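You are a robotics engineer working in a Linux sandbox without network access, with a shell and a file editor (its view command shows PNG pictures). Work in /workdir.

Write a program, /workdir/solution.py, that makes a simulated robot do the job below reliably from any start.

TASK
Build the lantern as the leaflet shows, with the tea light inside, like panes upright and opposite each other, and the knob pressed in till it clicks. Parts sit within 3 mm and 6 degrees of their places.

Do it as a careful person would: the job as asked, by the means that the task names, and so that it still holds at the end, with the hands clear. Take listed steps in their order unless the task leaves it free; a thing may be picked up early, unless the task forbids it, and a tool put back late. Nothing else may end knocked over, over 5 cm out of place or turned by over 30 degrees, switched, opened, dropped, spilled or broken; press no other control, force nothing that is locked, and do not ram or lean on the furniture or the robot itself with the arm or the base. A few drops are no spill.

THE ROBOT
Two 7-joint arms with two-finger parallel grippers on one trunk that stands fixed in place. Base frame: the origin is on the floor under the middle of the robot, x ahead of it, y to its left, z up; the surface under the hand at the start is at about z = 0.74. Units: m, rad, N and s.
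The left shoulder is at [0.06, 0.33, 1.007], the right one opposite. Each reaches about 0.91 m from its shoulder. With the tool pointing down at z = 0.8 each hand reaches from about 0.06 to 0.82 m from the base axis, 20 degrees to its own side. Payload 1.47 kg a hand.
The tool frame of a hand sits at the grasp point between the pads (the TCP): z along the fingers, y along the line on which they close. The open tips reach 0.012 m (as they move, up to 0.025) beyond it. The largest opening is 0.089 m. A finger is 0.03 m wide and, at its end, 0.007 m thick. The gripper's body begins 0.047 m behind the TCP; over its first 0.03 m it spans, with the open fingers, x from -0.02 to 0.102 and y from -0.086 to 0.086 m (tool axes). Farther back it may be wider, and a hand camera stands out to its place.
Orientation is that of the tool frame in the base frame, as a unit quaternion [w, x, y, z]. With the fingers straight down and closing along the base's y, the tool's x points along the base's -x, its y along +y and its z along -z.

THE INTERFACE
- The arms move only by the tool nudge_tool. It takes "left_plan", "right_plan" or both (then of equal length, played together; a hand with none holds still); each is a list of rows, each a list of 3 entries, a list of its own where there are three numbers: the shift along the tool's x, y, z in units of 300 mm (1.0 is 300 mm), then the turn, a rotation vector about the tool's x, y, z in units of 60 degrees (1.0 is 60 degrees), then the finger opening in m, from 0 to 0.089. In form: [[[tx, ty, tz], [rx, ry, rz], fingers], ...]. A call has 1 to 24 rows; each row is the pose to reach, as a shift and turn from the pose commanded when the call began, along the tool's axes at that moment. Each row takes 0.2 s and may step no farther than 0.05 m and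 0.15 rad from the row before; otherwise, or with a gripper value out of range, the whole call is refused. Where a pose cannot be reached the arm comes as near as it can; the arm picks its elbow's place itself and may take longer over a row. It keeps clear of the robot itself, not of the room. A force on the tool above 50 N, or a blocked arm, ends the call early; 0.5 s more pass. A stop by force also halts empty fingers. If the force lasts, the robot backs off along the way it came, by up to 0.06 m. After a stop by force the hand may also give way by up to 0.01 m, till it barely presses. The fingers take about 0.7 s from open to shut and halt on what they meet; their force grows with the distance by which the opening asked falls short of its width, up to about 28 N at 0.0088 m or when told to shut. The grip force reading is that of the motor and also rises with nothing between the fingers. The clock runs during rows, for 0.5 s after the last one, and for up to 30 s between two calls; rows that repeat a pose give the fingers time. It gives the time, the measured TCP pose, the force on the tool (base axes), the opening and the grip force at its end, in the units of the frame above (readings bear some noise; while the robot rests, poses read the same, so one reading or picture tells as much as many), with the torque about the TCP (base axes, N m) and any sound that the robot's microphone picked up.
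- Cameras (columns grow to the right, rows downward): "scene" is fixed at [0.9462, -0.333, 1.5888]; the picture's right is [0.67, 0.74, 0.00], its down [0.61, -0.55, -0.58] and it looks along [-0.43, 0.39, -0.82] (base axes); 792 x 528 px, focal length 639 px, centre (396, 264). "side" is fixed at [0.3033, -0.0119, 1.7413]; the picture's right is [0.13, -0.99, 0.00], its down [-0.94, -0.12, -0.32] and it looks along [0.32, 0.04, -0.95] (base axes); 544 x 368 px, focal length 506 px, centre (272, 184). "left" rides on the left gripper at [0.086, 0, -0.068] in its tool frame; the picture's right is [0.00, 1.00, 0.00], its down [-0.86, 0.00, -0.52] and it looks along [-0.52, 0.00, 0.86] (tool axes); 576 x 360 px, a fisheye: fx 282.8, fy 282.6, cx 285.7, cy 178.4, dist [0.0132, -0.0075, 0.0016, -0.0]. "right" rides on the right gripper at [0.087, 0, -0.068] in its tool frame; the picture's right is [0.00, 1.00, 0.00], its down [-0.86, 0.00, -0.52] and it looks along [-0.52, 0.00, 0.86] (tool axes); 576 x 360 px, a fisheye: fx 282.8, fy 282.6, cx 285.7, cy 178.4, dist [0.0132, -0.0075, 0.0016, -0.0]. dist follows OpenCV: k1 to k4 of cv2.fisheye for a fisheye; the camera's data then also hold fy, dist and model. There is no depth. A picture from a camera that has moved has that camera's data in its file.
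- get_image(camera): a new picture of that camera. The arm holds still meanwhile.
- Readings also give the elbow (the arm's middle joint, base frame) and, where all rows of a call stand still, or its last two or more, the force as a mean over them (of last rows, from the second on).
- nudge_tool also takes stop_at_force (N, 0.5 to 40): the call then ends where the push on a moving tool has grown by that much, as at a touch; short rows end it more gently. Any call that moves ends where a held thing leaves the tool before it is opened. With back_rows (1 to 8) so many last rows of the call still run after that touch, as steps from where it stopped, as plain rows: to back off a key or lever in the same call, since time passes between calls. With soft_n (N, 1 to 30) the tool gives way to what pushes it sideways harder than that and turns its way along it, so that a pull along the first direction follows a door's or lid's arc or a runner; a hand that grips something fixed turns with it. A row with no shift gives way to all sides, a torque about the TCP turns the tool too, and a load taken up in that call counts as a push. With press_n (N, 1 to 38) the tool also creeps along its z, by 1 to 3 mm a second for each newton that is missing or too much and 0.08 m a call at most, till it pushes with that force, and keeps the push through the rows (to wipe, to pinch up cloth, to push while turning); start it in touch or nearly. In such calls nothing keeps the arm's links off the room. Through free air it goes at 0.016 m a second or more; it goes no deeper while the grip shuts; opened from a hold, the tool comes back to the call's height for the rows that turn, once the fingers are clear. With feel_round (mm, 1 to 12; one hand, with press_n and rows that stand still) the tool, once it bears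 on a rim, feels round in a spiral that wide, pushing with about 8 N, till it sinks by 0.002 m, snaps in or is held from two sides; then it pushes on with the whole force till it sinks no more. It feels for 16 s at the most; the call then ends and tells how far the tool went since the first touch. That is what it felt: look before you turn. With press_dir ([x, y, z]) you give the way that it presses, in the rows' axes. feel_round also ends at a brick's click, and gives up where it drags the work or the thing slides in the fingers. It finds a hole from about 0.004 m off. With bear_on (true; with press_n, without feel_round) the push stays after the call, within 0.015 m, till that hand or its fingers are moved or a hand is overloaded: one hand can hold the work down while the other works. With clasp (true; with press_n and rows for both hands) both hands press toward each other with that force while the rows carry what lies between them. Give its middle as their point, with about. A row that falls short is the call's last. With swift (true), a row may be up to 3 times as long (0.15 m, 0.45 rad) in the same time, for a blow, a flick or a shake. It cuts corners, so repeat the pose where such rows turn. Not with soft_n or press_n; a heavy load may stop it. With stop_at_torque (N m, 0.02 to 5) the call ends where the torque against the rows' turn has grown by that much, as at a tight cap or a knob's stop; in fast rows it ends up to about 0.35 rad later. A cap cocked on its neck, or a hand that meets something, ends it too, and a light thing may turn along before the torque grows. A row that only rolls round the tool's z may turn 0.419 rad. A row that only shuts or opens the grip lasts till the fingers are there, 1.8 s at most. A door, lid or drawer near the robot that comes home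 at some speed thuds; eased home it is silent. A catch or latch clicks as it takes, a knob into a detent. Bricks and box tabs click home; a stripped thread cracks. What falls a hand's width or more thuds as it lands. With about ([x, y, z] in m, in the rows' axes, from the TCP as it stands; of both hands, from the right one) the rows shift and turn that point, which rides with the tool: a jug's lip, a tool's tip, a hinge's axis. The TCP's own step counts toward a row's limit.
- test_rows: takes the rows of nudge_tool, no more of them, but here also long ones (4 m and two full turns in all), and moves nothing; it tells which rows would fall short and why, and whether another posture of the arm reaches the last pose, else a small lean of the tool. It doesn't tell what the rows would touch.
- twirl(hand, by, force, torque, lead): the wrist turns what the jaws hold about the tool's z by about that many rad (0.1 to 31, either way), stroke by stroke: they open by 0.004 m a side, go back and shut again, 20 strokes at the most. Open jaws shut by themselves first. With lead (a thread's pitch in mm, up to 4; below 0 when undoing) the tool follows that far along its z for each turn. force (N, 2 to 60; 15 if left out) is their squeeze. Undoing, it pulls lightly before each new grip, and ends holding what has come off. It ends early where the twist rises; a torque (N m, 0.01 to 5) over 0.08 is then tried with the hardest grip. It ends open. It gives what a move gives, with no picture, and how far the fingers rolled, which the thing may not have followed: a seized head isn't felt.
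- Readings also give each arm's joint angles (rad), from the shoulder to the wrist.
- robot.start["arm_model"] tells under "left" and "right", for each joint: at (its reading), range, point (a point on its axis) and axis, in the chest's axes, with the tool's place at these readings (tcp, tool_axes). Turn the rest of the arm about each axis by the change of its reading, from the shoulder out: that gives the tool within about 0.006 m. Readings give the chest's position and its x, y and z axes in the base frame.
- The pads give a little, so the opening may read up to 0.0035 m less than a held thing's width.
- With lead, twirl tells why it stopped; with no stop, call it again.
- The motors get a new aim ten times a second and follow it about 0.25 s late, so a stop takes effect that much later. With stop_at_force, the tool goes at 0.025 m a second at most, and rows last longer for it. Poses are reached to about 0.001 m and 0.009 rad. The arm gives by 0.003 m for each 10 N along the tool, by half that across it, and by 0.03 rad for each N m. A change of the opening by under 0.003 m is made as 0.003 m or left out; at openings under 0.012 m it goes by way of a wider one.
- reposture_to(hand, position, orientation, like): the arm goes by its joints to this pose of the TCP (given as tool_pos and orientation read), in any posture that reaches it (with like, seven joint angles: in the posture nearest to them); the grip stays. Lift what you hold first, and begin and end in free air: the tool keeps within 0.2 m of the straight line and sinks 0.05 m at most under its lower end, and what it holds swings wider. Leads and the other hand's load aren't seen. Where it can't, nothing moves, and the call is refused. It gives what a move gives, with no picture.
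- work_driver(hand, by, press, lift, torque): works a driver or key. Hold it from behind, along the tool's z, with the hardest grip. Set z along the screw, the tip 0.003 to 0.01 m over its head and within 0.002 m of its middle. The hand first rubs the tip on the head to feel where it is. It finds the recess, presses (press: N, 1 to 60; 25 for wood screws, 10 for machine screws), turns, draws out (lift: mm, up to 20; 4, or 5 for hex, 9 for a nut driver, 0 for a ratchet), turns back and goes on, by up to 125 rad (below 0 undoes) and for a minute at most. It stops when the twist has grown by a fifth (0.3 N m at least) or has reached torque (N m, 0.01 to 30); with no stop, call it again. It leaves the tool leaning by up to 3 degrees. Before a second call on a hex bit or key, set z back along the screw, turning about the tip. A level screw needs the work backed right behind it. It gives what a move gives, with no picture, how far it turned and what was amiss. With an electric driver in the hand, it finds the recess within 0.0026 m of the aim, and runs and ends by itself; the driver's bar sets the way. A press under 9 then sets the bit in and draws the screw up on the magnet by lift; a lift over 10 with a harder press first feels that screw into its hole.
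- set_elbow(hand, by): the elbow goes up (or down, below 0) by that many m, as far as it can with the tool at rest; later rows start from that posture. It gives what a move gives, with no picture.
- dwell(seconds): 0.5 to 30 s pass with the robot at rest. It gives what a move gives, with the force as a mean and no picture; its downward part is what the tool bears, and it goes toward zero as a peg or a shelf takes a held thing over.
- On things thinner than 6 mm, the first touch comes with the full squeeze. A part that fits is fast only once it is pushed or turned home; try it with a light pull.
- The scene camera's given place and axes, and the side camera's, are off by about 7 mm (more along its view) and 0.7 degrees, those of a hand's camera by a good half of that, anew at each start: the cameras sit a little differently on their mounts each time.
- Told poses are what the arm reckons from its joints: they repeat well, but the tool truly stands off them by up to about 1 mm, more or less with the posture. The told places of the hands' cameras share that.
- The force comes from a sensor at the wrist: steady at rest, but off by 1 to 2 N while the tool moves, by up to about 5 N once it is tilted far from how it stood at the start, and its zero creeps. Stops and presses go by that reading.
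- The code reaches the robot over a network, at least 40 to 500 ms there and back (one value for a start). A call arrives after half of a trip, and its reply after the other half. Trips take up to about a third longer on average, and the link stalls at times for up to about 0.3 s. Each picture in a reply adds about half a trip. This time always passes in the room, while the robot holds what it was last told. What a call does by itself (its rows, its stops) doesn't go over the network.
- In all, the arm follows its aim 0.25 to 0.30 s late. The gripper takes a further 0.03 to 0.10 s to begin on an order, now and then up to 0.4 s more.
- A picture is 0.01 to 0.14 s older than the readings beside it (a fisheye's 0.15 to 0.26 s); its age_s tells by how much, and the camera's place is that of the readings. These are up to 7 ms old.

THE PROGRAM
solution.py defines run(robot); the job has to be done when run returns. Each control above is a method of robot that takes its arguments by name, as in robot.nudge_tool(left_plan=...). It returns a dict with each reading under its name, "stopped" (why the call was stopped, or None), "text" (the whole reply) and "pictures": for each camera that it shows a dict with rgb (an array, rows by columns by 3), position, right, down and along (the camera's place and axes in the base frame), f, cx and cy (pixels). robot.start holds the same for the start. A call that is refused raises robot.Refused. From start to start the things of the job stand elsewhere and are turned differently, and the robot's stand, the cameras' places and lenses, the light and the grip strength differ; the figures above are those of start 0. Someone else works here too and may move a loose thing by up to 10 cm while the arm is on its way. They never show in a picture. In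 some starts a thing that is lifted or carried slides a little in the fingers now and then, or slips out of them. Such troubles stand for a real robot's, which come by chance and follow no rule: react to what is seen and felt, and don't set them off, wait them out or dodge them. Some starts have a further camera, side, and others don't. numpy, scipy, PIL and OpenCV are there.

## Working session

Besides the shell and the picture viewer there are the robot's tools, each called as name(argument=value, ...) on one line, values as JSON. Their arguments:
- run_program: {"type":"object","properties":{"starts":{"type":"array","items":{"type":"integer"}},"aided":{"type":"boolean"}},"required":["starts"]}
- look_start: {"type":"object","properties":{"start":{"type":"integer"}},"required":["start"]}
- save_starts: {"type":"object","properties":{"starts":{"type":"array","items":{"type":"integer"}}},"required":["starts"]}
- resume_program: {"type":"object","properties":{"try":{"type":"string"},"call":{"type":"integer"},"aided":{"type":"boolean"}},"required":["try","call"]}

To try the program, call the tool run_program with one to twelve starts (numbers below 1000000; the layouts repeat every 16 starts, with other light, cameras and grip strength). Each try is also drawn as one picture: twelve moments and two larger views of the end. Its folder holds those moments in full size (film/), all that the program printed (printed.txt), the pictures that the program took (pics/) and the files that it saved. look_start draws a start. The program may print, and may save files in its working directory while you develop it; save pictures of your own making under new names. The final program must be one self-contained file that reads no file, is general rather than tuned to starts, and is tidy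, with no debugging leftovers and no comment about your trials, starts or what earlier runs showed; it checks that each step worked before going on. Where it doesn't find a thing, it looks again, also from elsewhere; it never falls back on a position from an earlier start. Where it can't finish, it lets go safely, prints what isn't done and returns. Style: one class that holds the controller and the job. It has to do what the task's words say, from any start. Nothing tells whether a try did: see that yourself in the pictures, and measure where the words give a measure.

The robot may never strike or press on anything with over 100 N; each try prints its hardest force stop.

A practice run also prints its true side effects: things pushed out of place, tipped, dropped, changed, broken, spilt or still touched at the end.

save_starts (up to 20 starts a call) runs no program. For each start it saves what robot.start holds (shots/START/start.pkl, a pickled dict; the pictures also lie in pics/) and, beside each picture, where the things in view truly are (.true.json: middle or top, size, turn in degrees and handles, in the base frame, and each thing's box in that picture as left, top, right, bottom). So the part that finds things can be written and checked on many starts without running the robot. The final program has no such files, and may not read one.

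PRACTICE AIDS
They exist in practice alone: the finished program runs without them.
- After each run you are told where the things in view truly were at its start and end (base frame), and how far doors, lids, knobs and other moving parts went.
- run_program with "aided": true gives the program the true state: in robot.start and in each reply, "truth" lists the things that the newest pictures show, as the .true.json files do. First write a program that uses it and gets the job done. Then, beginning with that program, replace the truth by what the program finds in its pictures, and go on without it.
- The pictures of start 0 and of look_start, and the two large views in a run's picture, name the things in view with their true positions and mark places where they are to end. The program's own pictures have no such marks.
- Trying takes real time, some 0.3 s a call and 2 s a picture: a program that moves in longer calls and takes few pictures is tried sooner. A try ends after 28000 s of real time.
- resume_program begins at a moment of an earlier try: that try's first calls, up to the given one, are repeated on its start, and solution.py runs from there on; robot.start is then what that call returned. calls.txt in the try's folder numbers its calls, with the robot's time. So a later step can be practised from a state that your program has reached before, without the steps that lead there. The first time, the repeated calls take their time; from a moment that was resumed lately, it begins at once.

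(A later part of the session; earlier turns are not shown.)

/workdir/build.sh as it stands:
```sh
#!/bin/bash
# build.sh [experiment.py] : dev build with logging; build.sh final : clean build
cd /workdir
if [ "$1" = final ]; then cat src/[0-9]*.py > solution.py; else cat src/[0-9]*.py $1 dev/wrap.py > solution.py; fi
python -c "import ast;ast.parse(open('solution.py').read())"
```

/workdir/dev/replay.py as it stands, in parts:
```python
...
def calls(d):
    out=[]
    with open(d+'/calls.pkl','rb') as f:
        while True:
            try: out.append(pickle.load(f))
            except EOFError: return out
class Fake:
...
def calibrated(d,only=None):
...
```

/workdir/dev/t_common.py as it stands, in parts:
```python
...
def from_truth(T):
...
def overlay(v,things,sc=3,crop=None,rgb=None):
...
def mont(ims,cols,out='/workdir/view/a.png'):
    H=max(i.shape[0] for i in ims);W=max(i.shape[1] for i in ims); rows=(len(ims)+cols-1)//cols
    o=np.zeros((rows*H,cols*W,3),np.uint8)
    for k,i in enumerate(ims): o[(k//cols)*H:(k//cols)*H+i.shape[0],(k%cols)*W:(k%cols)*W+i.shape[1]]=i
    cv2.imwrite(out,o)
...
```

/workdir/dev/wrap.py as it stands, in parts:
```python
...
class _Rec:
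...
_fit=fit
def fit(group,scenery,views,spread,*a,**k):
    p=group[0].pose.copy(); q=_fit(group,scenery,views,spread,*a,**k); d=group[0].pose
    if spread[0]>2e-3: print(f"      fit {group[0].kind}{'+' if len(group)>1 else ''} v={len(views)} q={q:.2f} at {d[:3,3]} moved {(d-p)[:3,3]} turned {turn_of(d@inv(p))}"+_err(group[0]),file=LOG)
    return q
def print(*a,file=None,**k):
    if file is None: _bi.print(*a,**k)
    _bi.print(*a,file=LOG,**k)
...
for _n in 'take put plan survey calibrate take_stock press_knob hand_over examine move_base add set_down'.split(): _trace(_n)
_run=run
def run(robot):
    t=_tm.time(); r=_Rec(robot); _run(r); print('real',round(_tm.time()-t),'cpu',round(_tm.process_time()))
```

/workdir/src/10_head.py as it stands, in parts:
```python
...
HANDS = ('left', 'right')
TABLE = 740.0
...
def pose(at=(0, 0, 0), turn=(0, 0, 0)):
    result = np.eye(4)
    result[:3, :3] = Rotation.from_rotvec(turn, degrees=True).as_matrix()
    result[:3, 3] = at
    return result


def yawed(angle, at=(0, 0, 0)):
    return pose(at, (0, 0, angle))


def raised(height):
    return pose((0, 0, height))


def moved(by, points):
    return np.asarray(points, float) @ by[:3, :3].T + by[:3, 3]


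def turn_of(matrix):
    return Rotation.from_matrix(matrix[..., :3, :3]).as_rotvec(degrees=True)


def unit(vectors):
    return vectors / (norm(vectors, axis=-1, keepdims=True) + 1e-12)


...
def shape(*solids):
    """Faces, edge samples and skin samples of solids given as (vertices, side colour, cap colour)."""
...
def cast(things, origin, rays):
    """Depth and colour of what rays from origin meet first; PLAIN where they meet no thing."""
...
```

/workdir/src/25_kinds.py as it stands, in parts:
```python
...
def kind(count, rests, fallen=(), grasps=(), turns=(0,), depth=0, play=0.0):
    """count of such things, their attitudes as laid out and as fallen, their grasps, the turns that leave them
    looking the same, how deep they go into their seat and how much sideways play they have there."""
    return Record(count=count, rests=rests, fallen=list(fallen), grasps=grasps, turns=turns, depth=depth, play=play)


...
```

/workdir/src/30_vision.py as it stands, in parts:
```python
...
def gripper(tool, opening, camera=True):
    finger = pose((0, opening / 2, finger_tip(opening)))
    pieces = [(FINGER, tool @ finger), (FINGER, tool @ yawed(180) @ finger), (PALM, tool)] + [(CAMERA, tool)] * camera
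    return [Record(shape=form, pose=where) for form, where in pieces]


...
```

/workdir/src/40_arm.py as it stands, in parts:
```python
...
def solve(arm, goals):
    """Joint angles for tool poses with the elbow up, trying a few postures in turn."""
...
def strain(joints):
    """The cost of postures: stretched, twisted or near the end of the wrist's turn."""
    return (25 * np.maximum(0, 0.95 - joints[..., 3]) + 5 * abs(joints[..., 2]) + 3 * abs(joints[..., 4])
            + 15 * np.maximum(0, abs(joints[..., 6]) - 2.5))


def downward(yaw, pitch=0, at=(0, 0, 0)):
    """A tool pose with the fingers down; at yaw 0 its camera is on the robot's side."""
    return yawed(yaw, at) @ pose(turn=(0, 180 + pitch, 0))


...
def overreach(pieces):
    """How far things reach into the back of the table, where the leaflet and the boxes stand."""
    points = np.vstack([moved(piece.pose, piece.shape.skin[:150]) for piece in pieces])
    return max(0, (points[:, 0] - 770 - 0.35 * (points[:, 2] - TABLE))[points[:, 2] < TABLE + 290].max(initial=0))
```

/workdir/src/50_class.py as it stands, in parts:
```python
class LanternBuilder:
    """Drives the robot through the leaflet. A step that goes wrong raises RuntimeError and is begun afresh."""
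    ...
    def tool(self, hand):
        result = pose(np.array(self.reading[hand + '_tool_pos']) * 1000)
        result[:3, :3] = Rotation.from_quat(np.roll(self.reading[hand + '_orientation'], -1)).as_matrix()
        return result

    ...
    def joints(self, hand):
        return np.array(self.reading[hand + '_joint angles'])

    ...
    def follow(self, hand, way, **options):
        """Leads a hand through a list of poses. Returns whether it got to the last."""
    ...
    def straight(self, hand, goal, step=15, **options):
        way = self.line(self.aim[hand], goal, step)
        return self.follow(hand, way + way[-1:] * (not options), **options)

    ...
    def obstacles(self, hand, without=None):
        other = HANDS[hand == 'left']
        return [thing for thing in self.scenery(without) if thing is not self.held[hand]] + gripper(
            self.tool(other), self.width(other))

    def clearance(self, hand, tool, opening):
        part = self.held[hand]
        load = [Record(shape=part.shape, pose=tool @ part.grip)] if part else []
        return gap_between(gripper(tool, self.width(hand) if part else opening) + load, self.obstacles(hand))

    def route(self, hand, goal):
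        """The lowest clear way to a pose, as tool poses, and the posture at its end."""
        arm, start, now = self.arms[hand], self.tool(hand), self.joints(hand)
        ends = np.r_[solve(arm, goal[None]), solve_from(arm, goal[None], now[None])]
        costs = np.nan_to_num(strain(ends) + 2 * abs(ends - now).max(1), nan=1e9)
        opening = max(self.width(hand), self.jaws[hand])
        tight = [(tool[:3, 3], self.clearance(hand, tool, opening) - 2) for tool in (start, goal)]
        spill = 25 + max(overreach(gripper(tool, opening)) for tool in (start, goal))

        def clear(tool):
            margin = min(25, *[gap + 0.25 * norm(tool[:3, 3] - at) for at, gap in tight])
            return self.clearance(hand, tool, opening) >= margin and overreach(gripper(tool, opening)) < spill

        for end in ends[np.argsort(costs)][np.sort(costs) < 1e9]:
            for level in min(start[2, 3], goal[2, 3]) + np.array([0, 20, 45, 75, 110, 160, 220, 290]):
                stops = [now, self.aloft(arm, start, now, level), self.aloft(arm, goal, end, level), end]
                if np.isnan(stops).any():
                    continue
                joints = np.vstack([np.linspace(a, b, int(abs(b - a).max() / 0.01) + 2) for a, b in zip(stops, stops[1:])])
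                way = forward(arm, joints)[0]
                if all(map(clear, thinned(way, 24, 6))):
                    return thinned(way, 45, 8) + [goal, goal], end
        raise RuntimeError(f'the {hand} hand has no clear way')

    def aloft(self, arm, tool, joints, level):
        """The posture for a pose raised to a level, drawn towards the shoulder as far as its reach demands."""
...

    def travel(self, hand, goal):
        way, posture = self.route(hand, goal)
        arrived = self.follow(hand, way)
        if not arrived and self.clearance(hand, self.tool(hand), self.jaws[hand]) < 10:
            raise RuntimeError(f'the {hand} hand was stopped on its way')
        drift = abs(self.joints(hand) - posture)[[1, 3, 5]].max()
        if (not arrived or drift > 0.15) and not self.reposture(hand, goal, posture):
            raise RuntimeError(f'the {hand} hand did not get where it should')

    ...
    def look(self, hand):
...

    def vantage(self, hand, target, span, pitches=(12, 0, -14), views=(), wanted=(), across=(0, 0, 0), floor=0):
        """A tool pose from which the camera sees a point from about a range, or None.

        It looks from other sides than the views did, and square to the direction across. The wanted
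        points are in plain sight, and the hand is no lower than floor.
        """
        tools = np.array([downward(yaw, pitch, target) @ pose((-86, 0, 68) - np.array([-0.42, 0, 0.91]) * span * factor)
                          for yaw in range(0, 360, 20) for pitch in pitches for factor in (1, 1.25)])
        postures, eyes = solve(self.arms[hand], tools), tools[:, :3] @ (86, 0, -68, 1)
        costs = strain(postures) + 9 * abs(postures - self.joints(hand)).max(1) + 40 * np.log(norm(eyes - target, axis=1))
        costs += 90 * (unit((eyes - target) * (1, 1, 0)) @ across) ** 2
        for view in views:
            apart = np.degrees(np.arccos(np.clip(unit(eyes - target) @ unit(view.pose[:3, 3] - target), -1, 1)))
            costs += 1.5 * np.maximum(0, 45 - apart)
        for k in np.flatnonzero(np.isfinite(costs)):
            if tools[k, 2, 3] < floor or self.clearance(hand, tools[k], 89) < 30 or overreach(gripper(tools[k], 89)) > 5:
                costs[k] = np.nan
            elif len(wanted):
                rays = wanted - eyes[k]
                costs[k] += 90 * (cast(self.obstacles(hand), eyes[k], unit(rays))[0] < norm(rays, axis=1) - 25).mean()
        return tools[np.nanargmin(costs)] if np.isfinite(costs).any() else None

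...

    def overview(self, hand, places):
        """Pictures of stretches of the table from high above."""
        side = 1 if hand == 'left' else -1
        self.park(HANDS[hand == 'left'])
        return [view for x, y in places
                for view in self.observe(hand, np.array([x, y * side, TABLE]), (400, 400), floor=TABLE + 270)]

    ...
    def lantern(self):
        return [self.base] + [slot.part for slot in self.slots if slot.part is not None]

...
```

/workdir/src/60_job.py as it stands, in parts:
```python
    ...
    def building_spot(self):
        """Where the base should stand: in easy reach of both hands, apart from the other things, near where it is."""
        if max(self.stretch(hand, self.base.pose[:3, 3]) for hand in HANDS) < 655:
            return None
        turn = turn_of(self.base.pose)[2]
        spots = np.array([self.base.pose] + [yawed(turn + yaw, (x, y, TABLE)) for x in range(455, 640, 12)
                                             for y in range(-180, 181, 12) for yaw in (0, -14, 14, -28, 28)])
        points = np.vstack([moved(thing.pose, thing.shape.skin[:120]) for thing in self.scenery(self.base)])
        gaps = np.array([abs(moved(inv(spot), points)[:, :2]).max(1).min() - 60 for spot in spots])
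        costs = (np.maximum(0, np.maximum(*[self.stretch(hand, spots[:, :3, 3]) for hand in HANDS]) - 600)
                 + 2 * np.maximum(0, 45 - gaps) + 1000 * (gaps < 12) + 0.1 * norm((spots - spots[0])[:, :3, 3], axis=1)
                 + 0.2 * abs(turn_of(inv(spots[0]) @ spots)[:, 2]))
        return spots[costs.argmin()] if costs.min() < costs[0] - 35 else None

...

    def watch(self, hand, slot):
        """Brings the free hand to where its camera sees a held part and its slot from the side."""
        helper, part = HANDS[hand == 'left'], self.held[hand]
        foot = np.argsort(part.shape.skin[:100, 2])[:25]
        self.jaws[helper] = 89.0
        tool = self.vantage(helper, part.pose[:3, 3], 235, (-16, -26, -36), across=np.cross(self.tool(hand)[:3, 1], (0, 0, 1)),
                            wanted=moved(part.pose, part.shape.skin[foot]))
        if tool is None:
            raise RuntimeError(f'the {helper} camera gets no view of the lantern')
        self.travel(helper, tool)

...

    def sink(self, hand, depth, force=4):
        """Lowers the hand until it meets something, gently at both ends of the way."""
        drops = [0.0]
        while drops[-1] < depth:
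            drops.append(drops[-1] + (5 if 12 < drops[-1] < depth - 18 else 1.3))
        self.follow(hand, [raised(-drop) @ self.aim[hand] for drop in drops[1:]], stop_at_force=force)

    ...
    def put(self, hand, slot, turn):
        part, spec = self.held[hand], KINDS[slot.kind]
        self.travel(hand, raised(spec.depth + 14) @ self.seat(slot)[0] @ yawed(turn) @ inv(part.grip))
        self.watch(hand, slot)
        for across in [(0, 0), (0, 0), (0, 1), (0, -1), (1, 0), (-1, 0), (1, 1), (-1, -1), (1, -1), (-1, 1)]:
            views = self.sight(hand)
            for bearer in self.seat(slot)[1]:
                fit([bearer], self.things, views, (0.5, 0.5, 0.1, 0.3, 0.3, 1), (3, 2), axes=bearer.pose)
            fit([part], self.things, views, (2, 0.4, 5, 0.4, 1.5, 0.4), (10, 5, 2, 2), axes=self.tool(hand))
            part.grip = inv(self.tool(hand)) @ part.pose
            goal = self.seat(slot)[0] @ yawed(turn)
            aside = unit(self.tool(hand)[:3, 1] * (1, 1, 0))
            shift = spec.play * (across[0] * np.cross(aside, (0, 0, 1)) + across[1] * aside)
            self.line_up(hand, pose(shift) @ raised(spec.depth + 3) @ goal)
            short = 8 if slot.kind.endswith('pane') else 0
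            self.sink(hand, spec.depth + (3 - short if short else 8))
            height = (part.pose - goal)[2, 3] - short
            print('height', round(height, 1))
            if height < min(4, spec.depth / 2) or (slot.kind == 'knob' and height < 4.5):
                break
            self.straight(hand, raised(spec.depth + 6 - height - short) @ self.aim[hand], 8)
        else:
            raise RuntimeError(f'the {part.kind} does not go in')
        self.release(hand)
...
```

View /workdir/view/a.png

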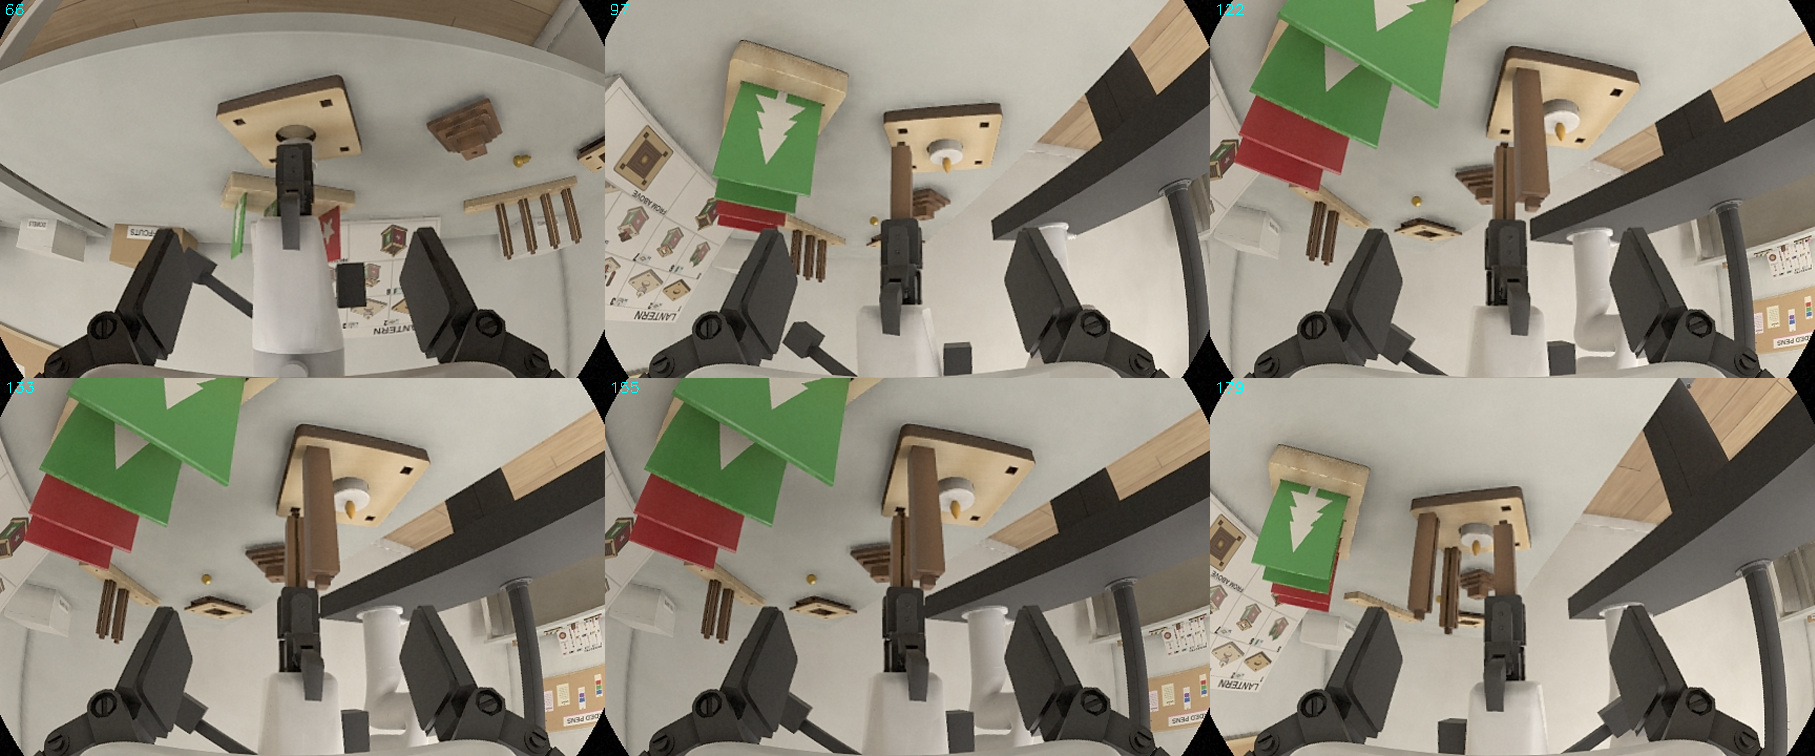

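```bash
cd /workdir; python - <<'EOF'
p='dev/wrap.py'; s=open(p).read()
s=s.replace("def fit(group,scenery,views,spread,*a,**k):\n","""_FITS=open('fits.pkl','wb'); _REC=[]
def fit(group,scenery,views,spread,*a,**k):
    before=[t.pose.copy() for t in group]; vp=[v.pose.copy() for v in views]
""")
s=s.replace("    if spread[0]>2e-3: print(","    _pk.dump(dict(kinds=[t.kind for t in group],before=before,after=[t.pose.copy() for t in group],views=[(v.n,p) for v,p in zip(views,vp)],scenery=[(t.kind,t.pose.copy()) for t in scenery if not any(t is g for g in group)],spread=spread,a=a,k=k,q=q,n=_REC[0].n),_FITS); _FITS.flush()\n    if spread[0]>2e-3: print(")
s=s.replace("r=_Rec(robot);","r=_Rec(robot); _REC.append(r);")
s=s.replace("_run=run\n","""_look=LanternBuilder.look
def _lk(self,hand):
    v=_look(self,hand); v.n=_REC[0].n; return v
LanternBuilder.look=_lk
_run=run
""")
open(p,'w').write(s)
EOF
cat > dev/t6.py <<'EOF'
from replay import *
b,V=calibrated('runs/011_start3',(121,122,132,133,143,144))
ims=[]
for a,c in ((121,122),(132,133),(143,144)):
    own,side=V[a],V[c]; T=from_truth(own.truth+side.truth)
    L=[t for t in T if t.kind=='base']+[t for t in T if t.kind in('post','tea light') and t.pose[2,3]<758 and t.pose[1,3]<100]
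    post=[t for t in T if t.kind=='post' and t.pose[2,3]>760][0]; base=L[0]
    for t in L[1:]: fit([t],T,[own],(1,1,.1,.1,.1,1),(3,2))
    fit(L,T,[own],(2,2,0.2,0.05,0.05,1.5),(6,3,2),axes=base.pose); before=base.pose
    fit(L,T,[side],(3,3,1.5,.3,.3,1.5),(8,4,2,2),axes=before); back=before@inv(base.pose)
    for t in L+[side]: t.pose=back@t.pose
    hole=moved(base.pose,(-42,42,14)); p0=post.pose.copy()
    for vs in ([own],[side],[own,side]):
        post.pose=p0; fit([post],T,vs,(2,2,3,.5,1.5,.5),(6,3,2,2),axes=own.tool); print(a,len(vs),'in tool',(inv(own.tool)@post.pose)[:3,3],'rel hole',own.tool[:3,:3].T@(post.pose[:3,3]-hole),'true',own.tool[:3,:3].T@(p0[:3,3]-moved(from_truth(own.truth)[0].pose,(-42,42,14))))
    ims+=[overlay(v,[base,post],8,(hole+(0,0,5),300)) for v in (own,side)]
mont(ims[::2]+ims[1::2],3)
EOF
python dev/t6.py | cut -c1-250
```

```text
121 1 in tool [ 0.05 -0.7  99.63] rel hole [  2.56   0.2  -24.15] true [  2.13   0.18 -22.52]
121 1 in tool [ -1.1   -0.81 100.74] rel hole [  1.41   0.09 -23.04] true [  2.13   0.18 -22.52]
121 2 in tool [ -1.06  -0.7  100.75] rel hole [  1.45   0.2  -23.03] true [  2.13   0.18 -22.52]
132 1 in tool [ 0.09 -0.84 99.03] rel hole [  1.35   1.89 -15.66] true [  0.6    1.71 -14.51]
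132 1 in tool [-0.8  -0.81 99.93] rel hole [  0.45   1.92 -14.77] true [  0.6    1.71 -14.51]
132 2 in tool [ -0.84  -0.89 100.04] rel hole [  0.41   1.84 -14.65] true [  0.6    1.71 -14.51]
143 1 in tool [ 0.69 -0.73 99.84] rel hole [  1.     0.62 -14.47] true [  0.79   0.77 -13.52]
143 1 in tool [-0.36  0.   99.94] rel hole [ -0.06   1.35 -14.38] true [  0.79   0.77 -13.52]
143 2 in tool [ -0.67  -0.76 100.27] rel hole [ -0.36   0.58 -14.05] true [  0.79   0.77 -13.52]
```

View /workdir/view/a.png

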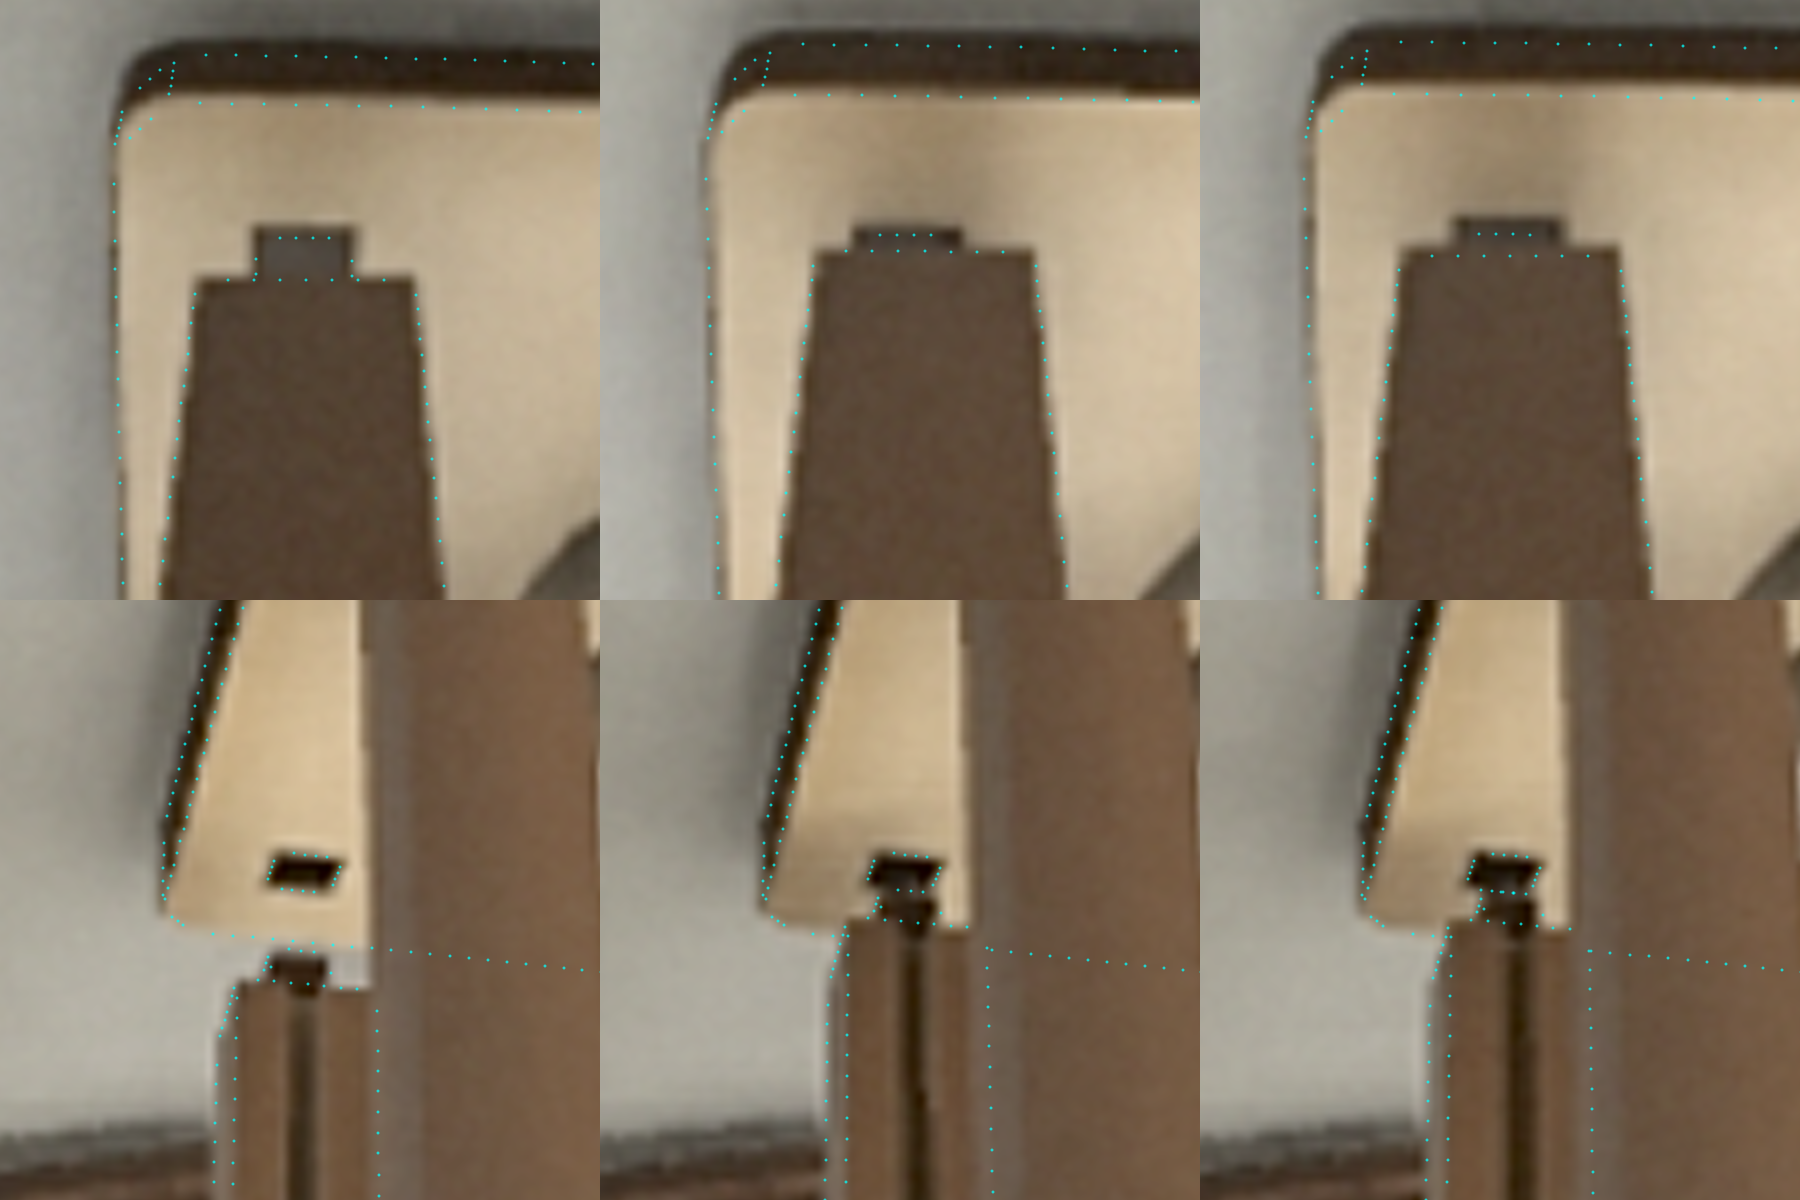

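```bash
cd /workdir; cat > dev/t6.py <<'EOF'
from replay import *
C=calls('runs/011_start3'); b=LanternBuilder(Fake(C[0][2])); h='left'; cmd=None
for n,(name,kw,r) in enumerate(C):
    if name in('get_image','start'): continue
    prev=b.tool(h); b.reading=r; T=b.tool(h)
    if name=='reposture_to' and kw['hand']==h: cmd=T.copy()
    if h+'_plan' in kw and cmd is not None:
        row=kw[h+'_plan'][-1]; cmd=cmd@pose(np.array(row[0])*300,np.array(row[1])*60)
        if r['stopped']: cmd=T.copy()
    if 115<n<170 and h+'_plan' in kw:
        print(n,len(kw[h+'_plan']),'cmd',cmd[:3,3],'err',(T-cmd)[:3,3],'rot',turn_of(T@inv(cmd)),'foot',moved(T,(0,0,100))[:2],(np.array(r[h+'_joint angles'])*1000).round().astype(int),'S' if r['stopped'] else '')
print(C[130][2]['text'][-900:])
EOF
python dev/t6.py | cut -c1-250
```

```text
116 11 cmd [654.25 453.78 857.76] err [ 0.35  0.32 -1.66] rot [ 0.07  0.12 -0.23] foot [655.12 454.46] [-372  574  208 1588 -138  986  429] 
117 3 cmd [654.25 453.78 857.76] err [ 0.55  0.32 -1.16] rot [ 0.1   0.01 -0.23] foot [655.52 454.51] [-372  572  208 1588 -138  986  429] 
118 7 cmd [654.22 453.81 887.76] err [ 0.38 -0.21 -1.56] rot [ 0.1   0.01 -0.23] foot [655.32 454.01] [-372  538  211 1557 -126 1052  424] 
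119 24 cmd [507.16   6.16 877.86] err [ 0.24  0.64 -0.36] rot [ 0.08  0.07 -0.02] foot [507.86   6.47] [ 194  400  487 1838 -225  951 1119] 
123 4 cmd [506.14   4.69 866.7 ] err [ 0.16  0.81 -0.4 ] rot [-0.02  0.03  0.16] foot [507.52   5.51] [ 204  414  478 1854 -243  922 1134] 
124 2 cmd [505.25   4.61 872.33] err [ 0.05  0.49 -0.23] rot [-0.17 -0.11  0.29] foot [506.75   4.94] [ 202  401  482 1852 -236  932 1133] 
125 3 cmd [505.14   4.73 866.06] err [ 0.46  0.37 -0.36] rot [-0.28 -0.07 -0.14] foot [506.85   4.9 ] [ 204  412  478 1857 -243  920 1127] 
126 2 cmd [504.86   5.3  871.99] err [ 0.34 -0.1  -0.79] rot [-0.39 -0.09 -0.28] foot [506.45   5.  ] [ 202  401  482 1854 -236  930 1122] 
127 3 cmd [504.78   5.64 866.17] err [ 0.22  0.46 -0.77] rot [0.05 0.1  0.03] foot [505.88   6.86] [ 209  415  475 1852 -244  930 1138] 
128 2 cmd [505.56   4.39 872.25] err [ 0.34 -0.29 -0.65] rot [0.22 0.18 0.11] foot [506.78   4.86] [ 211  410  476 1838 -241  946 1136] 
129 3 cmd [505.53   4.69 866.23] err [ 0.27  0.11 -0.43] rot [-0.16  0.05  0.3 ] foot [507.05   4.61] [ 209  414  475 1855 -241  920 1134] 
130 13 cmd [506.2   4.7 862. ] err [0. 0. 0.] rot [ 0.  0. -0.] foot [507.42   4.71] [ 211  421  471 1855 -244  915 1136] S
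131 2 cmd [506.2    4.7  868.56] err [-0.2  -0.    0.14] rot [-0.11 -0.02 -0.  ] foot [507.25   4.51] [ 209  408  475 1852 -237  927 1133] 
134 2 cmd [506.06   5.49 865.19] err [-0.26  0.31  0.51] rot [-0.04 -0.23 -0.44] foot [507.05   5.6 ] [ 208  410  473 1859 -239  918 1124] 
135 2 cmd [505.98   5.05 870.97] err [-0.48  0.15  0.33] rot [-0.13  0.23 -0.21] foot [505.76   4.84] [ 206  408  476 1843 -225  939 1122] 
136 3 cmd [506.13   5.07 864.95] err [-0.43 -0.27  0.25] rot [ 0.02 -0.03 -0.2 ] foot [506.72   4.77] [ 211  414  471 1855 -239  918 1133] 
137 2 cmd [506.27   5.66 870.98] err [-0.27 -0.06 -0.18] rot [ 0.08 -0.07 -0.19] foot [507.02   5.57] [ 209  405  473 1850 -232  932 1127] 
138 3 cmd [506.2    5.66 865.21] err [-0.    0.04 -0.21] rot [ 0.13 -0.12 -0.18] foot [507.22   5.67] [ 211  414  469 1855 -237  920 1131] 
139 2 cmd [505.74   5.29 871.34] err [-0.44 -0.09  0.56] rot [-0.1   0.14 -0.18] foot [505.8    4.68] [ 206  403  475 1848 -223  935 1121] 
140 3 cmd [505.88   5.33 865.02] err [-0.28  0.27  0.48] rot [-0.09  0.38 -0.17] foot [505.86   5.24] [ 209  414  469 1854 -229  922 1124] 
141 13 cmd [506.   6. 861.] err [0. 0. 0.] rot [ 0. -0. -0.] foot [506.46   5.67] [ 211  421  466 1859 -232  911 1126] S
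142 2 cmd [506.     6.   868.26] err [-0.5   0.    0.04] rot [-0.13  0.09 -0.  ] foot [505.8    5.44] [ 208  408  469 1854 -225  927 1121] 
145 2 cmd [506.48   4.45 865.73] err [-0.38 -0.35 -0.33] rot [ 0.01 -0.42 -0.23] foot [507.35   3.91] [ 218  414  466 1852 -237  920 1131] 
146 2 cmd [506.02   4.8  871.91] err [ 0.08 -0.3  -0.01] rot [-0.18  0.01 -0.34] foot [506.2    3.91] [ 211  408  471 1841 -222  941 1119] 
147 3 cmd [505.79   4.87 865.84] err [-0.99 -0.37 -0.34] rot [ 0.07 -0.42 -0.34] foot [505.82   4.47] [ 218  412  464 1855 -234  922 1129] 
148 2 cmd [506.94   4.66 871.96] err [-0.74 -1.06 -0.26] rot [-0.16 -0.06 -0.4 ] foot [506.3    3.01] [ 215  410  469 1838 -222  942 1119] 
149 3 cmd [506.99   5.04 865.99] err [-0.59  0.16 -0.29] rot [-0.13  0.05 -0.46] foot [506.47   4.81] [ 215  417  464 1847 -225  929 1121] 
150 2 cmd [507.15   4.05 872.01] err [-0.45 -0.45  0.09] rot [ 0.07 -0.39 -0.05] foot [507.72   3.58] [ 222  407  463 1840 -229  939 1134] 
151 3 cmd [507.03   4.15 865.84] err [-0.73 -0.45 -0.44] rot [ 0.09 -0.22 -0.21] foot [506.73   3.57] [ 222  419  461 1845 -230  927 1129] 
152 13 cmd [506.6   3.7 862.6] err [0. 0. 0.] rot [-0. -0.  0.] foot [507.03   3.57] [ 223  422  459 1847 -232  920 1131] S
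153 2 cmd [506.6    3.7  868.75] err [-0.3   0.1   0.05] rot [ 0.02 -0.11  0.  ] foot [506.93   3.7 ] [ 222  412  463 1841 -227  934 1127] 
156 2 cmd [505.63   6.22 865.31] err [0.17 0.18 0.19] rot [-0.01  0.15  0.04] foot [506.42   6.3 ] [ 218  410  461 1854 -227  923 1119] 
157 13 cmd [505.5   6.2 854.7] err [0. 0. 0.] rot [-0.  0. -0.] foot [505.93   6.07] [ 223  428  454 1864 -237  897 1122] S
158 3 cmd [505.5   6.2 854.7] err [0.1 0.  0. ] rot [0. 0. 0.] foot [506.03   6.07] [ 223  428  454 1862 -237  899 1122] 
159 7 cmd [505.33   6.25 894.7 ] err [-0.33 -0.25 -0.1 ] rot [ 0.02 -0.11 -0.11] foot [505.62   5.9 ] [ 215  368  468 1822 -199  991 1098] 
163 21 cmd [667.96 423.1  911.44] err [-0.76  0.3  -0.24] rot [-0.18 -0.41  0.13] foot [686.37 407.59] [-180  422  -37 1695  274  885 2073] 
165 13 cmd [692.99 427.11 911.56] err [-0.39  0.09  0.54] rot [-0.22 -0.25 -0.01] foot [680.53 406.04] [-323  845  201  956   38 1510  862] 
167 19 cmd [681.16 409.19 896.06] err [-0.66  0.01  0.24] rot [ 0.01 -0.24  0.07] foot [681.07 409.8 ] [-510  649  531 1426 -346 1152 -951] 
169 2 cmd [681.87 409.72 885.81] err [-1.17 -0.52  0.59] rot [ 0.04 -0.19 -0.07] foot [680.79 409.38] [-496  661  511 1428 -340 1140 -880] 
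 0.986, 0.17, 0.006]
left_wrist_force: [0.4, 0.2, 0.6]
left_wrist_torque: [0.03, 0.12, 0.0]
left_width: 0.0179
left_gripper_force: 28.2
left_joint angles: [0.211, 0.421, 0.471, 1.855, -0.244, 0.915, 1.136]
left_elbow: [0.2139, 0.2731, 1.2551]
right_tool_pos: [0.5804, -0.1216, 0.9156]
right_orientation: [-0.152, 0.824, -0.476, -0.267]
right_wrist_force: [-1.0, -0.7, -0.2]
right_wrist_torque: [0.11, -0.12, -0.11]
right_width: 0.0889
right_gripper_force: 0.1
right_joint angles: [-0.091, 0.531, 0.316, 1.569, 0.445, 1.309, 1.079]
right_elbow: [0.2521, -0.3313, 1.234]
left joints allow a turn about the tool's z of: [4.712, -2.094]
chest position: [-0.0001, -0.0001, 1.0069]
chest axes: [[1.0, 0.0, 0.0], [0.0, 1.0, 0.0], [0.0, 0.0, 1.0]]
stopped in row 6 (left hand): the force on the tool changed by as much as was asked; the commanded pose now lies on the row's line, as far along as the tool got
```

```bash
cd /workdir; python - <<'EOF'
p='src/50_class.py'; s=open(p).read()
s=s.replace("        raise RuntimeError(f'the {hand} hand has no clear way')\n\n    def aloft","        return None\n\n    def aloft")
s=s.replace('''"""The lowest clear way to a pose, as tool poses, and the posture at its end."""''','''"""The lowest clear way to a pose, as tool poses, and the posture at its end; None if there is none."""''')
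s=s.replace('''    def travel(self, hand, goal):
        way, posture = self.route(hand, goal)
''','''    def travel(self, hand, *goals):
        """Goes to the first of some poses that has a clear way."""
        way, posture = next(filter(None, (self.route(hand, goal) for goal in goals)), (None, None))
        if way is None:
            raise RuntimeError(f'the {hand} hand has no clear way')
        goal = way[-1]
''')
old=s[s.index("    def vantage(self"):s.index("    def overview")]
new='''    def vantages(self, hand, target, span, pitches=(12, 0, -14), views=(), subject=None, across=(0, 0, 0), floor=0, shun=0):
        """The best few tool poses from which the camera sees a point from about a range.

        It looks from other sides than the views did, and square to the direction across. The subject is in
        plain sight. The hand is no lower than floor, and shun is the cost of each mm over on the other hand's side.
        """
        tools = np.array([downward(yaw, pitch, target) @ pose((-86, 0, 68) - np.array([-0.42, 0, 0.91]) * span * factor)
                          for yaw in range(0, 360, 20) for pitch in pitches for factor in (1, 1.25)])
        postures, eyes = solve(self.arms[hand], tools), tools[:, :3] @ (86, 0, -68, 1)
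        costs = strain(postures) + 9 * abs(postures - self.joints(hand)).max(1) + 40 * np.log(norm(eyes - target, axis=1))
        costs += 70 * (unit((eyes - target) * (1, 1, 0)) @ across) ** 2
        costs += shun * np.maximum(0, (target - eyes)[:, 1] * np.sign(self.arms[hand].points[0, 1]))
        for view in views:
            apart = np.degrees(np.arccos(np.clip(unit(eyes - target) @ unit(view.pose[:3, 3] - target), -1, 1)))
            costs += 1.5 * np.maximum(0, 45 - apart)
        for k in np.flatnonzero(np.isfinite(costs)):
            if tools[k, 2, 3] < floor or self.clearance(hand, tools[k], 89) < 30 or overreach(gripper(tools[k], 89)) > 5:
                costs[k] = np.nan
            elif subject is not None:
                rays = moved(subject.pose, subject.shape.skin[:80]) - eyes[k]
                hidden = cast(self.obstacles(hand, subject), eyes[k], unit(rays))[0] < norm(rays, axis=1) - 2
                weights = np.exp(-norm(rays + eyes[k] - target, axis=1) / 30)
                costs[k] += 120 * hidden @ weights / weights.sum()
        return tools[np.argsort(costs)[:min(6, np.isfinite(costs).sum())]]

    def observe(self, hand, target, spans, views=(), **wishes):
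        """The given views and new pictures of a point, from one range after another."""
        views, self.jaws[hand] = list(views), 89.0
        for span in spans:
            tools = self.vantages(hand, target, span, views=views, **wishes)
            if len(tools):
                self.travel(hand, *tools)
                views.append(self.look(hand))
        return views

    def inspect(self, hand, thing, spans=(190, 190), views=()):
        return self.observe(hand, moved(thing.pose, thing.shape.middle), spans, views, subject=thing,
                            across=0.8 * thing.pose[:3, 0] * thing.kind.endswith('pane'))

'''
s=s.replace(old,new); open(p,'w').write(s)

p='src/60_job.py'; s=open(p).read()
old=s[s.index("    def watch("):s.index("    def sink(")]
new='''    def watch(self, hand):
        """Brings the free hand to where its camera sees the foot of the held part from the side."""
        helper, part = HANDS[hand == 'left'], self.held[hand]
        self.jaws[helper] = 89.0
        self.travel(helper, *self.vantages(helper, part.pose[:3, 3], 235, (-16, -26, -36), subject=part, shun=0.5,
                                           across=np.cross(self.tool(hand)[:3, 1], (0, 0, 1))))

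    def sight(self, hand):
        """Pictures from both hands. The lantern is measured in the first one; the second is made to agree with it."""
        own, side = self.look(hand), self.look(HANDS[hand == 'left'])
        carry(self.lantern(), levelled(self.base.pose, TABLE))
        fit(self.lantern(), self.things, [own], (2, 2, 0.7, 0.1, 0.1, 1.5), (6, 3, 2), axes=self.base.pose)
        before = self.base.pose
        agreement = fit(self.lantern(), self.things, [side], (3, 3, 1.5, 0.3, 0.3, 1.5), (8, 4, 2, 2), axes=before)
        carry(self.lantern() + [side], before)
        if agreement < 0.4:
            raise RuntimeError('the lantern is not where it was seen')
        return [own, side]

    def line_up(self, hand, goal):
        """Brings the held part's foot over a goal. The joints settle a little differently at each approach."""
        part, wish = self.held[hand], goal
        self.straight(hand, wish @ inv(part.grip), 5)
        for allowed in (0.35, 0.4, 0.45, 0.5, 0.6):
            miss = (goal - part.pose)[:3, 3] * (1, 1, 0)
            if norm(miss) < allowed:
                break
            wish = pose(0.5 * miss) @ wish
            self.follow(hand, [raised(rise) @ wish @ inv(part.grip) for rise in (5, 5, 0, 0)])

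'''
s=s.replace(old,new).replace("self.watch(hand, slot)","self.watch(hand)")
s=s.replace("self.sink(hand, spec.depth + (3 - short if short else 8))","self.sink(hand, spec.depth + (3 - short if short else 9), 4 if short else 8)")
open(p,'w').write(s)
p='src/10_head.py'; s=open(p).read()
s=s.replace("def unit(",'''def levelled(where, height):
    return yawed(np.degrees(np.arctan2(where[1, 0], where[0, 0])), (*where[:2, 3], height))


def carry(things, goal):
    """Moves things as one, the first of them to a goal."""
    change = goal @ inv(things[0].pose)
    for thing in things:
        thing.pose = change @ thing.pose


def unit(''')
open(p,'w').write(s)
EOF
./build.sh
```

```text
(no output)
```

run_program(starts=[3,10], aided=true)

```text
start 3: the program crashed; ended at 125 s after 49 calls; force stops 0; side effects: none; picture: runs/012_start3/film.png
truly, at the start (base frame, m): lantern base middle [0.479, -0.047, 0.747], turned -71.0 degrees; grooved post middle [0.629, 0.499, 0.808], turned 120.0 degrees; grooved post middle [0.655, 0.454, 0.808], turned -150.0 degrees; grooved post middle [0.681, 0.409, 0.808], turned 120.0 degrees; grooved post middle [0.707, 0.364, 0.808], turned -150.0 degrees; battery tea light middle [0.588, 0.17, 0.76], turned -65.0 degrees; red star pane middle [0.702, 0.006, 0.797], turned -22.0 degrees; green tree pane middle [0.664, -0.086, 0.797], turned -22.0 degrees; red star pane middle [0.683, -0.04, 0.797], turned -22.0 degrees; green tree pane middle [0.645, -0.132, 0.797], turned -22.0 degrees; top frame middle [0.46, 0.453, 0.757], turned -111.0 degrees; lantern roof middle [0.46, 0.137, 0.76], turned 45.0 degrees; brass knob middle [0.53, 0.283, 0.747], turned 160.0 degrees; pane block middle [0.674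, -0.062, 0.751], turned -112.0 degrees; frame rest middle [0.46, 0.453, 0.747], turned -111.0 degrees
truly, at the end (base frame, m): lantern base middle [0.479, -0.047, 0.747], turned -71.0 degrees; grooved post middle [0.629, 0.499, 0.808], turned 120.0 degrees; grooved post middle [0.655, 0.454, 0.808], turned -150.0 degrees; grooved post middle [0.681, 0.409, 0.808], turned 120.0 degrees; grooved post middle [0.707, 0.364, 0.808], turned -150.0 degrees; battery tea light middle [0.588, 0.17, 0.76], turned -65.0 degrees; red star pane middle [0.702, 0.006, 0.797], turned -22.0 degrees; green tree pane middle [0.664, -0.086, 0.797], turned -22.0 degrees; red star pane middle [0.683, -0.04, 0.797], turned -22.0 degrees; green tree pane middle [0.645, -0.132, 0.797], turned -22.0 degrees; top frame middle [0.46, 0.453, 0.757], turned -111.0 degrees; lantern roof middle [0.46, 0.137, 0.76], turned 45.0 degrees; brass knob middle [0.53, 0.283, 0.747], turned 160.0 degrees; pane block middle [0.674, -0.062, 0.751], turned -112.0 degrees
Traceback (most recent call last):
  File "solution.py", line 1207, in run
    t=_tm.time(); r=_Rec(robot); _REC.append(r); _run(r); print('real',round(_tm.time()-t),'cpu',round(_tm.process_time()))
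                                                 ~~~~^^^
  File "solution.py", line 1149, in run
    LanternBuilder(robot).build()
    ~~~~~~~~~~~~~~~~~~~~~~~~~~~^^
  File "solution.py", line 1142, in build
    self.add(slot.kind)
    ~~~~~~~~^^^^^^^^^^^
  File "solution.py", line 1197, in g
    r=f(self,*a,**k)
  File "solution.py", line 1108, in add
    raise RuntimeError(f'no {name} is to be seen')
RuntimeError: no tea light is to be seen

start 10: the program crashed; ended at 607 s after 260 calls; force stops 0; side effects: none; picture: runs/012_start10/film.png
truly, at the start (base frame, m): lantern base middle [0.701, -0.018, 0.747], turned 11.0 degrees; grooved post middle [0.686, 0.357, 0.808], turned 85.0 degrees; grooved post middle [0.681, 0.306, 0.808], turned 175.0 degrees; grooved post middle [0.677, 0.254, 0.808], turned 85.0 degrees; grooved post middle [0.672, 0.202, 0.808], turned 175.0 degrees; battery tea light middle [0.521, 0.084, 0.76], turned -157.0 degrees; red star pane middle [0.584, -0.146, 0.797], turned 21.0 degrees; green tree pane middle [0.62, -0.239, 0.797], turned 21.0 degrees; red star pane middle [0.602, -0.193, 0.797], turned 21.0 degrees; green tree pane middle [0.638, -0.286, 0.797], turned 21.0 degrees; top frame middle [0.523, 0.309, 0.757], turned -101.0 degrees; lantern roof middle [0.557, -0.013, 0.76], turned -53.0 degrees; brass knob middle [0.565, 0.173, 0.747], turned 116.0 degrees; pane block middle [0.611, -0.215, 0.751], turned -69.0 degrees
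truly, at the end (base frame, m): lantern base middle [0.455, -0.107, 0.747], turned -52.0 degrees; grooved post middle [0.396, -0.1, 0.806], turned -53.0 degrees; grooved post middle [0.514, -0.114, 0.806], turned 128.0 degrees; grooved post middle [0.448, -0.166, 0.806], turned 40.0 degrees; grooved post middle [0.462, -0.048, 0.806], turned -141.0 degrees; battery tea light middle [0.456, -0.107, 0.765], turned -160.0 degrees; red star pane middle [0.422, -0.133, 0.806], turned -52.0 degrees; green tree pane middle [0.619, -0.24, 0.797], turned 19.0 degrees; red star pane middle [0.489, -0.081, 0.806], turned -52.0 degrees; green tree pane middle [0.635, -0.287, 0.797], turned 19.0 degrees; top frame middle [0.523, 0.309, 0.757], turned -101.0 degrees; lantern roof middle [0.557, -0.013, 0.76], turned -53.0 degrees; brass knob middle [0.565, 0.173, 0.747], turned 116.0 degrees; pane block middle [0.61, -0.216, 0.751], turned -71.0 degrees; post block middle [0.676, 0.254, 0.748], turned -96.0 degrees; frame rest middle [0.523, 0.309, 0.747], turned -101.0 degrees
height -0.5
placed tea light 0.81 [ 0.4  0.2 -1.9]
grooves 0 1.0
height 0.6
placed post 0.89 [-0.2 -0.2  1. ]
grooves 90 1.0
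height 1.3
placed post 0.93 [-0.3 -0.1  1.2]
grooves 90 1.0
height 7.7
height 0.4
placed post 0.89 [-0.1 -0.2  0.7]
grooves 0 1.0
height 7.9
height 1.2
placed post 0.94 [-0.1  0.2  0.7]
height -0.9
placed red pane 0.57 [ 0.6 -0.6  1. ]
height -0.4
placed red pane 0.42 [ 1.9 -0.5 -0.6]
Traceback (most recent call last):
  File "solution.py", line 1207, in run
    t=_tm.time(); r=_Rec(robot); _REC.append(r); _run(r); print('real',round(_tm.time()-t),'cpu',round(_tm.process_time()))
                                                 ~~~~^^^
  File "solution.py", line 1149, in run
    LanternBuilder(robot).build()
    ~~~~~~~~~~~~~~~~~~~~~~~~~~~^^
  File "solution.py", line 1142, in build
    self.add(slot.kind)
    ~~~~~~~~^^^^^^^^^^^
  File "solution.py", line 1197, in g
    r=f(self,*a,**k)
  File "solution.py", line 1108, in add
    raise RuntimeError(f'no {name} is to be seen')
RuntimeError: no green pane is to be seen
```

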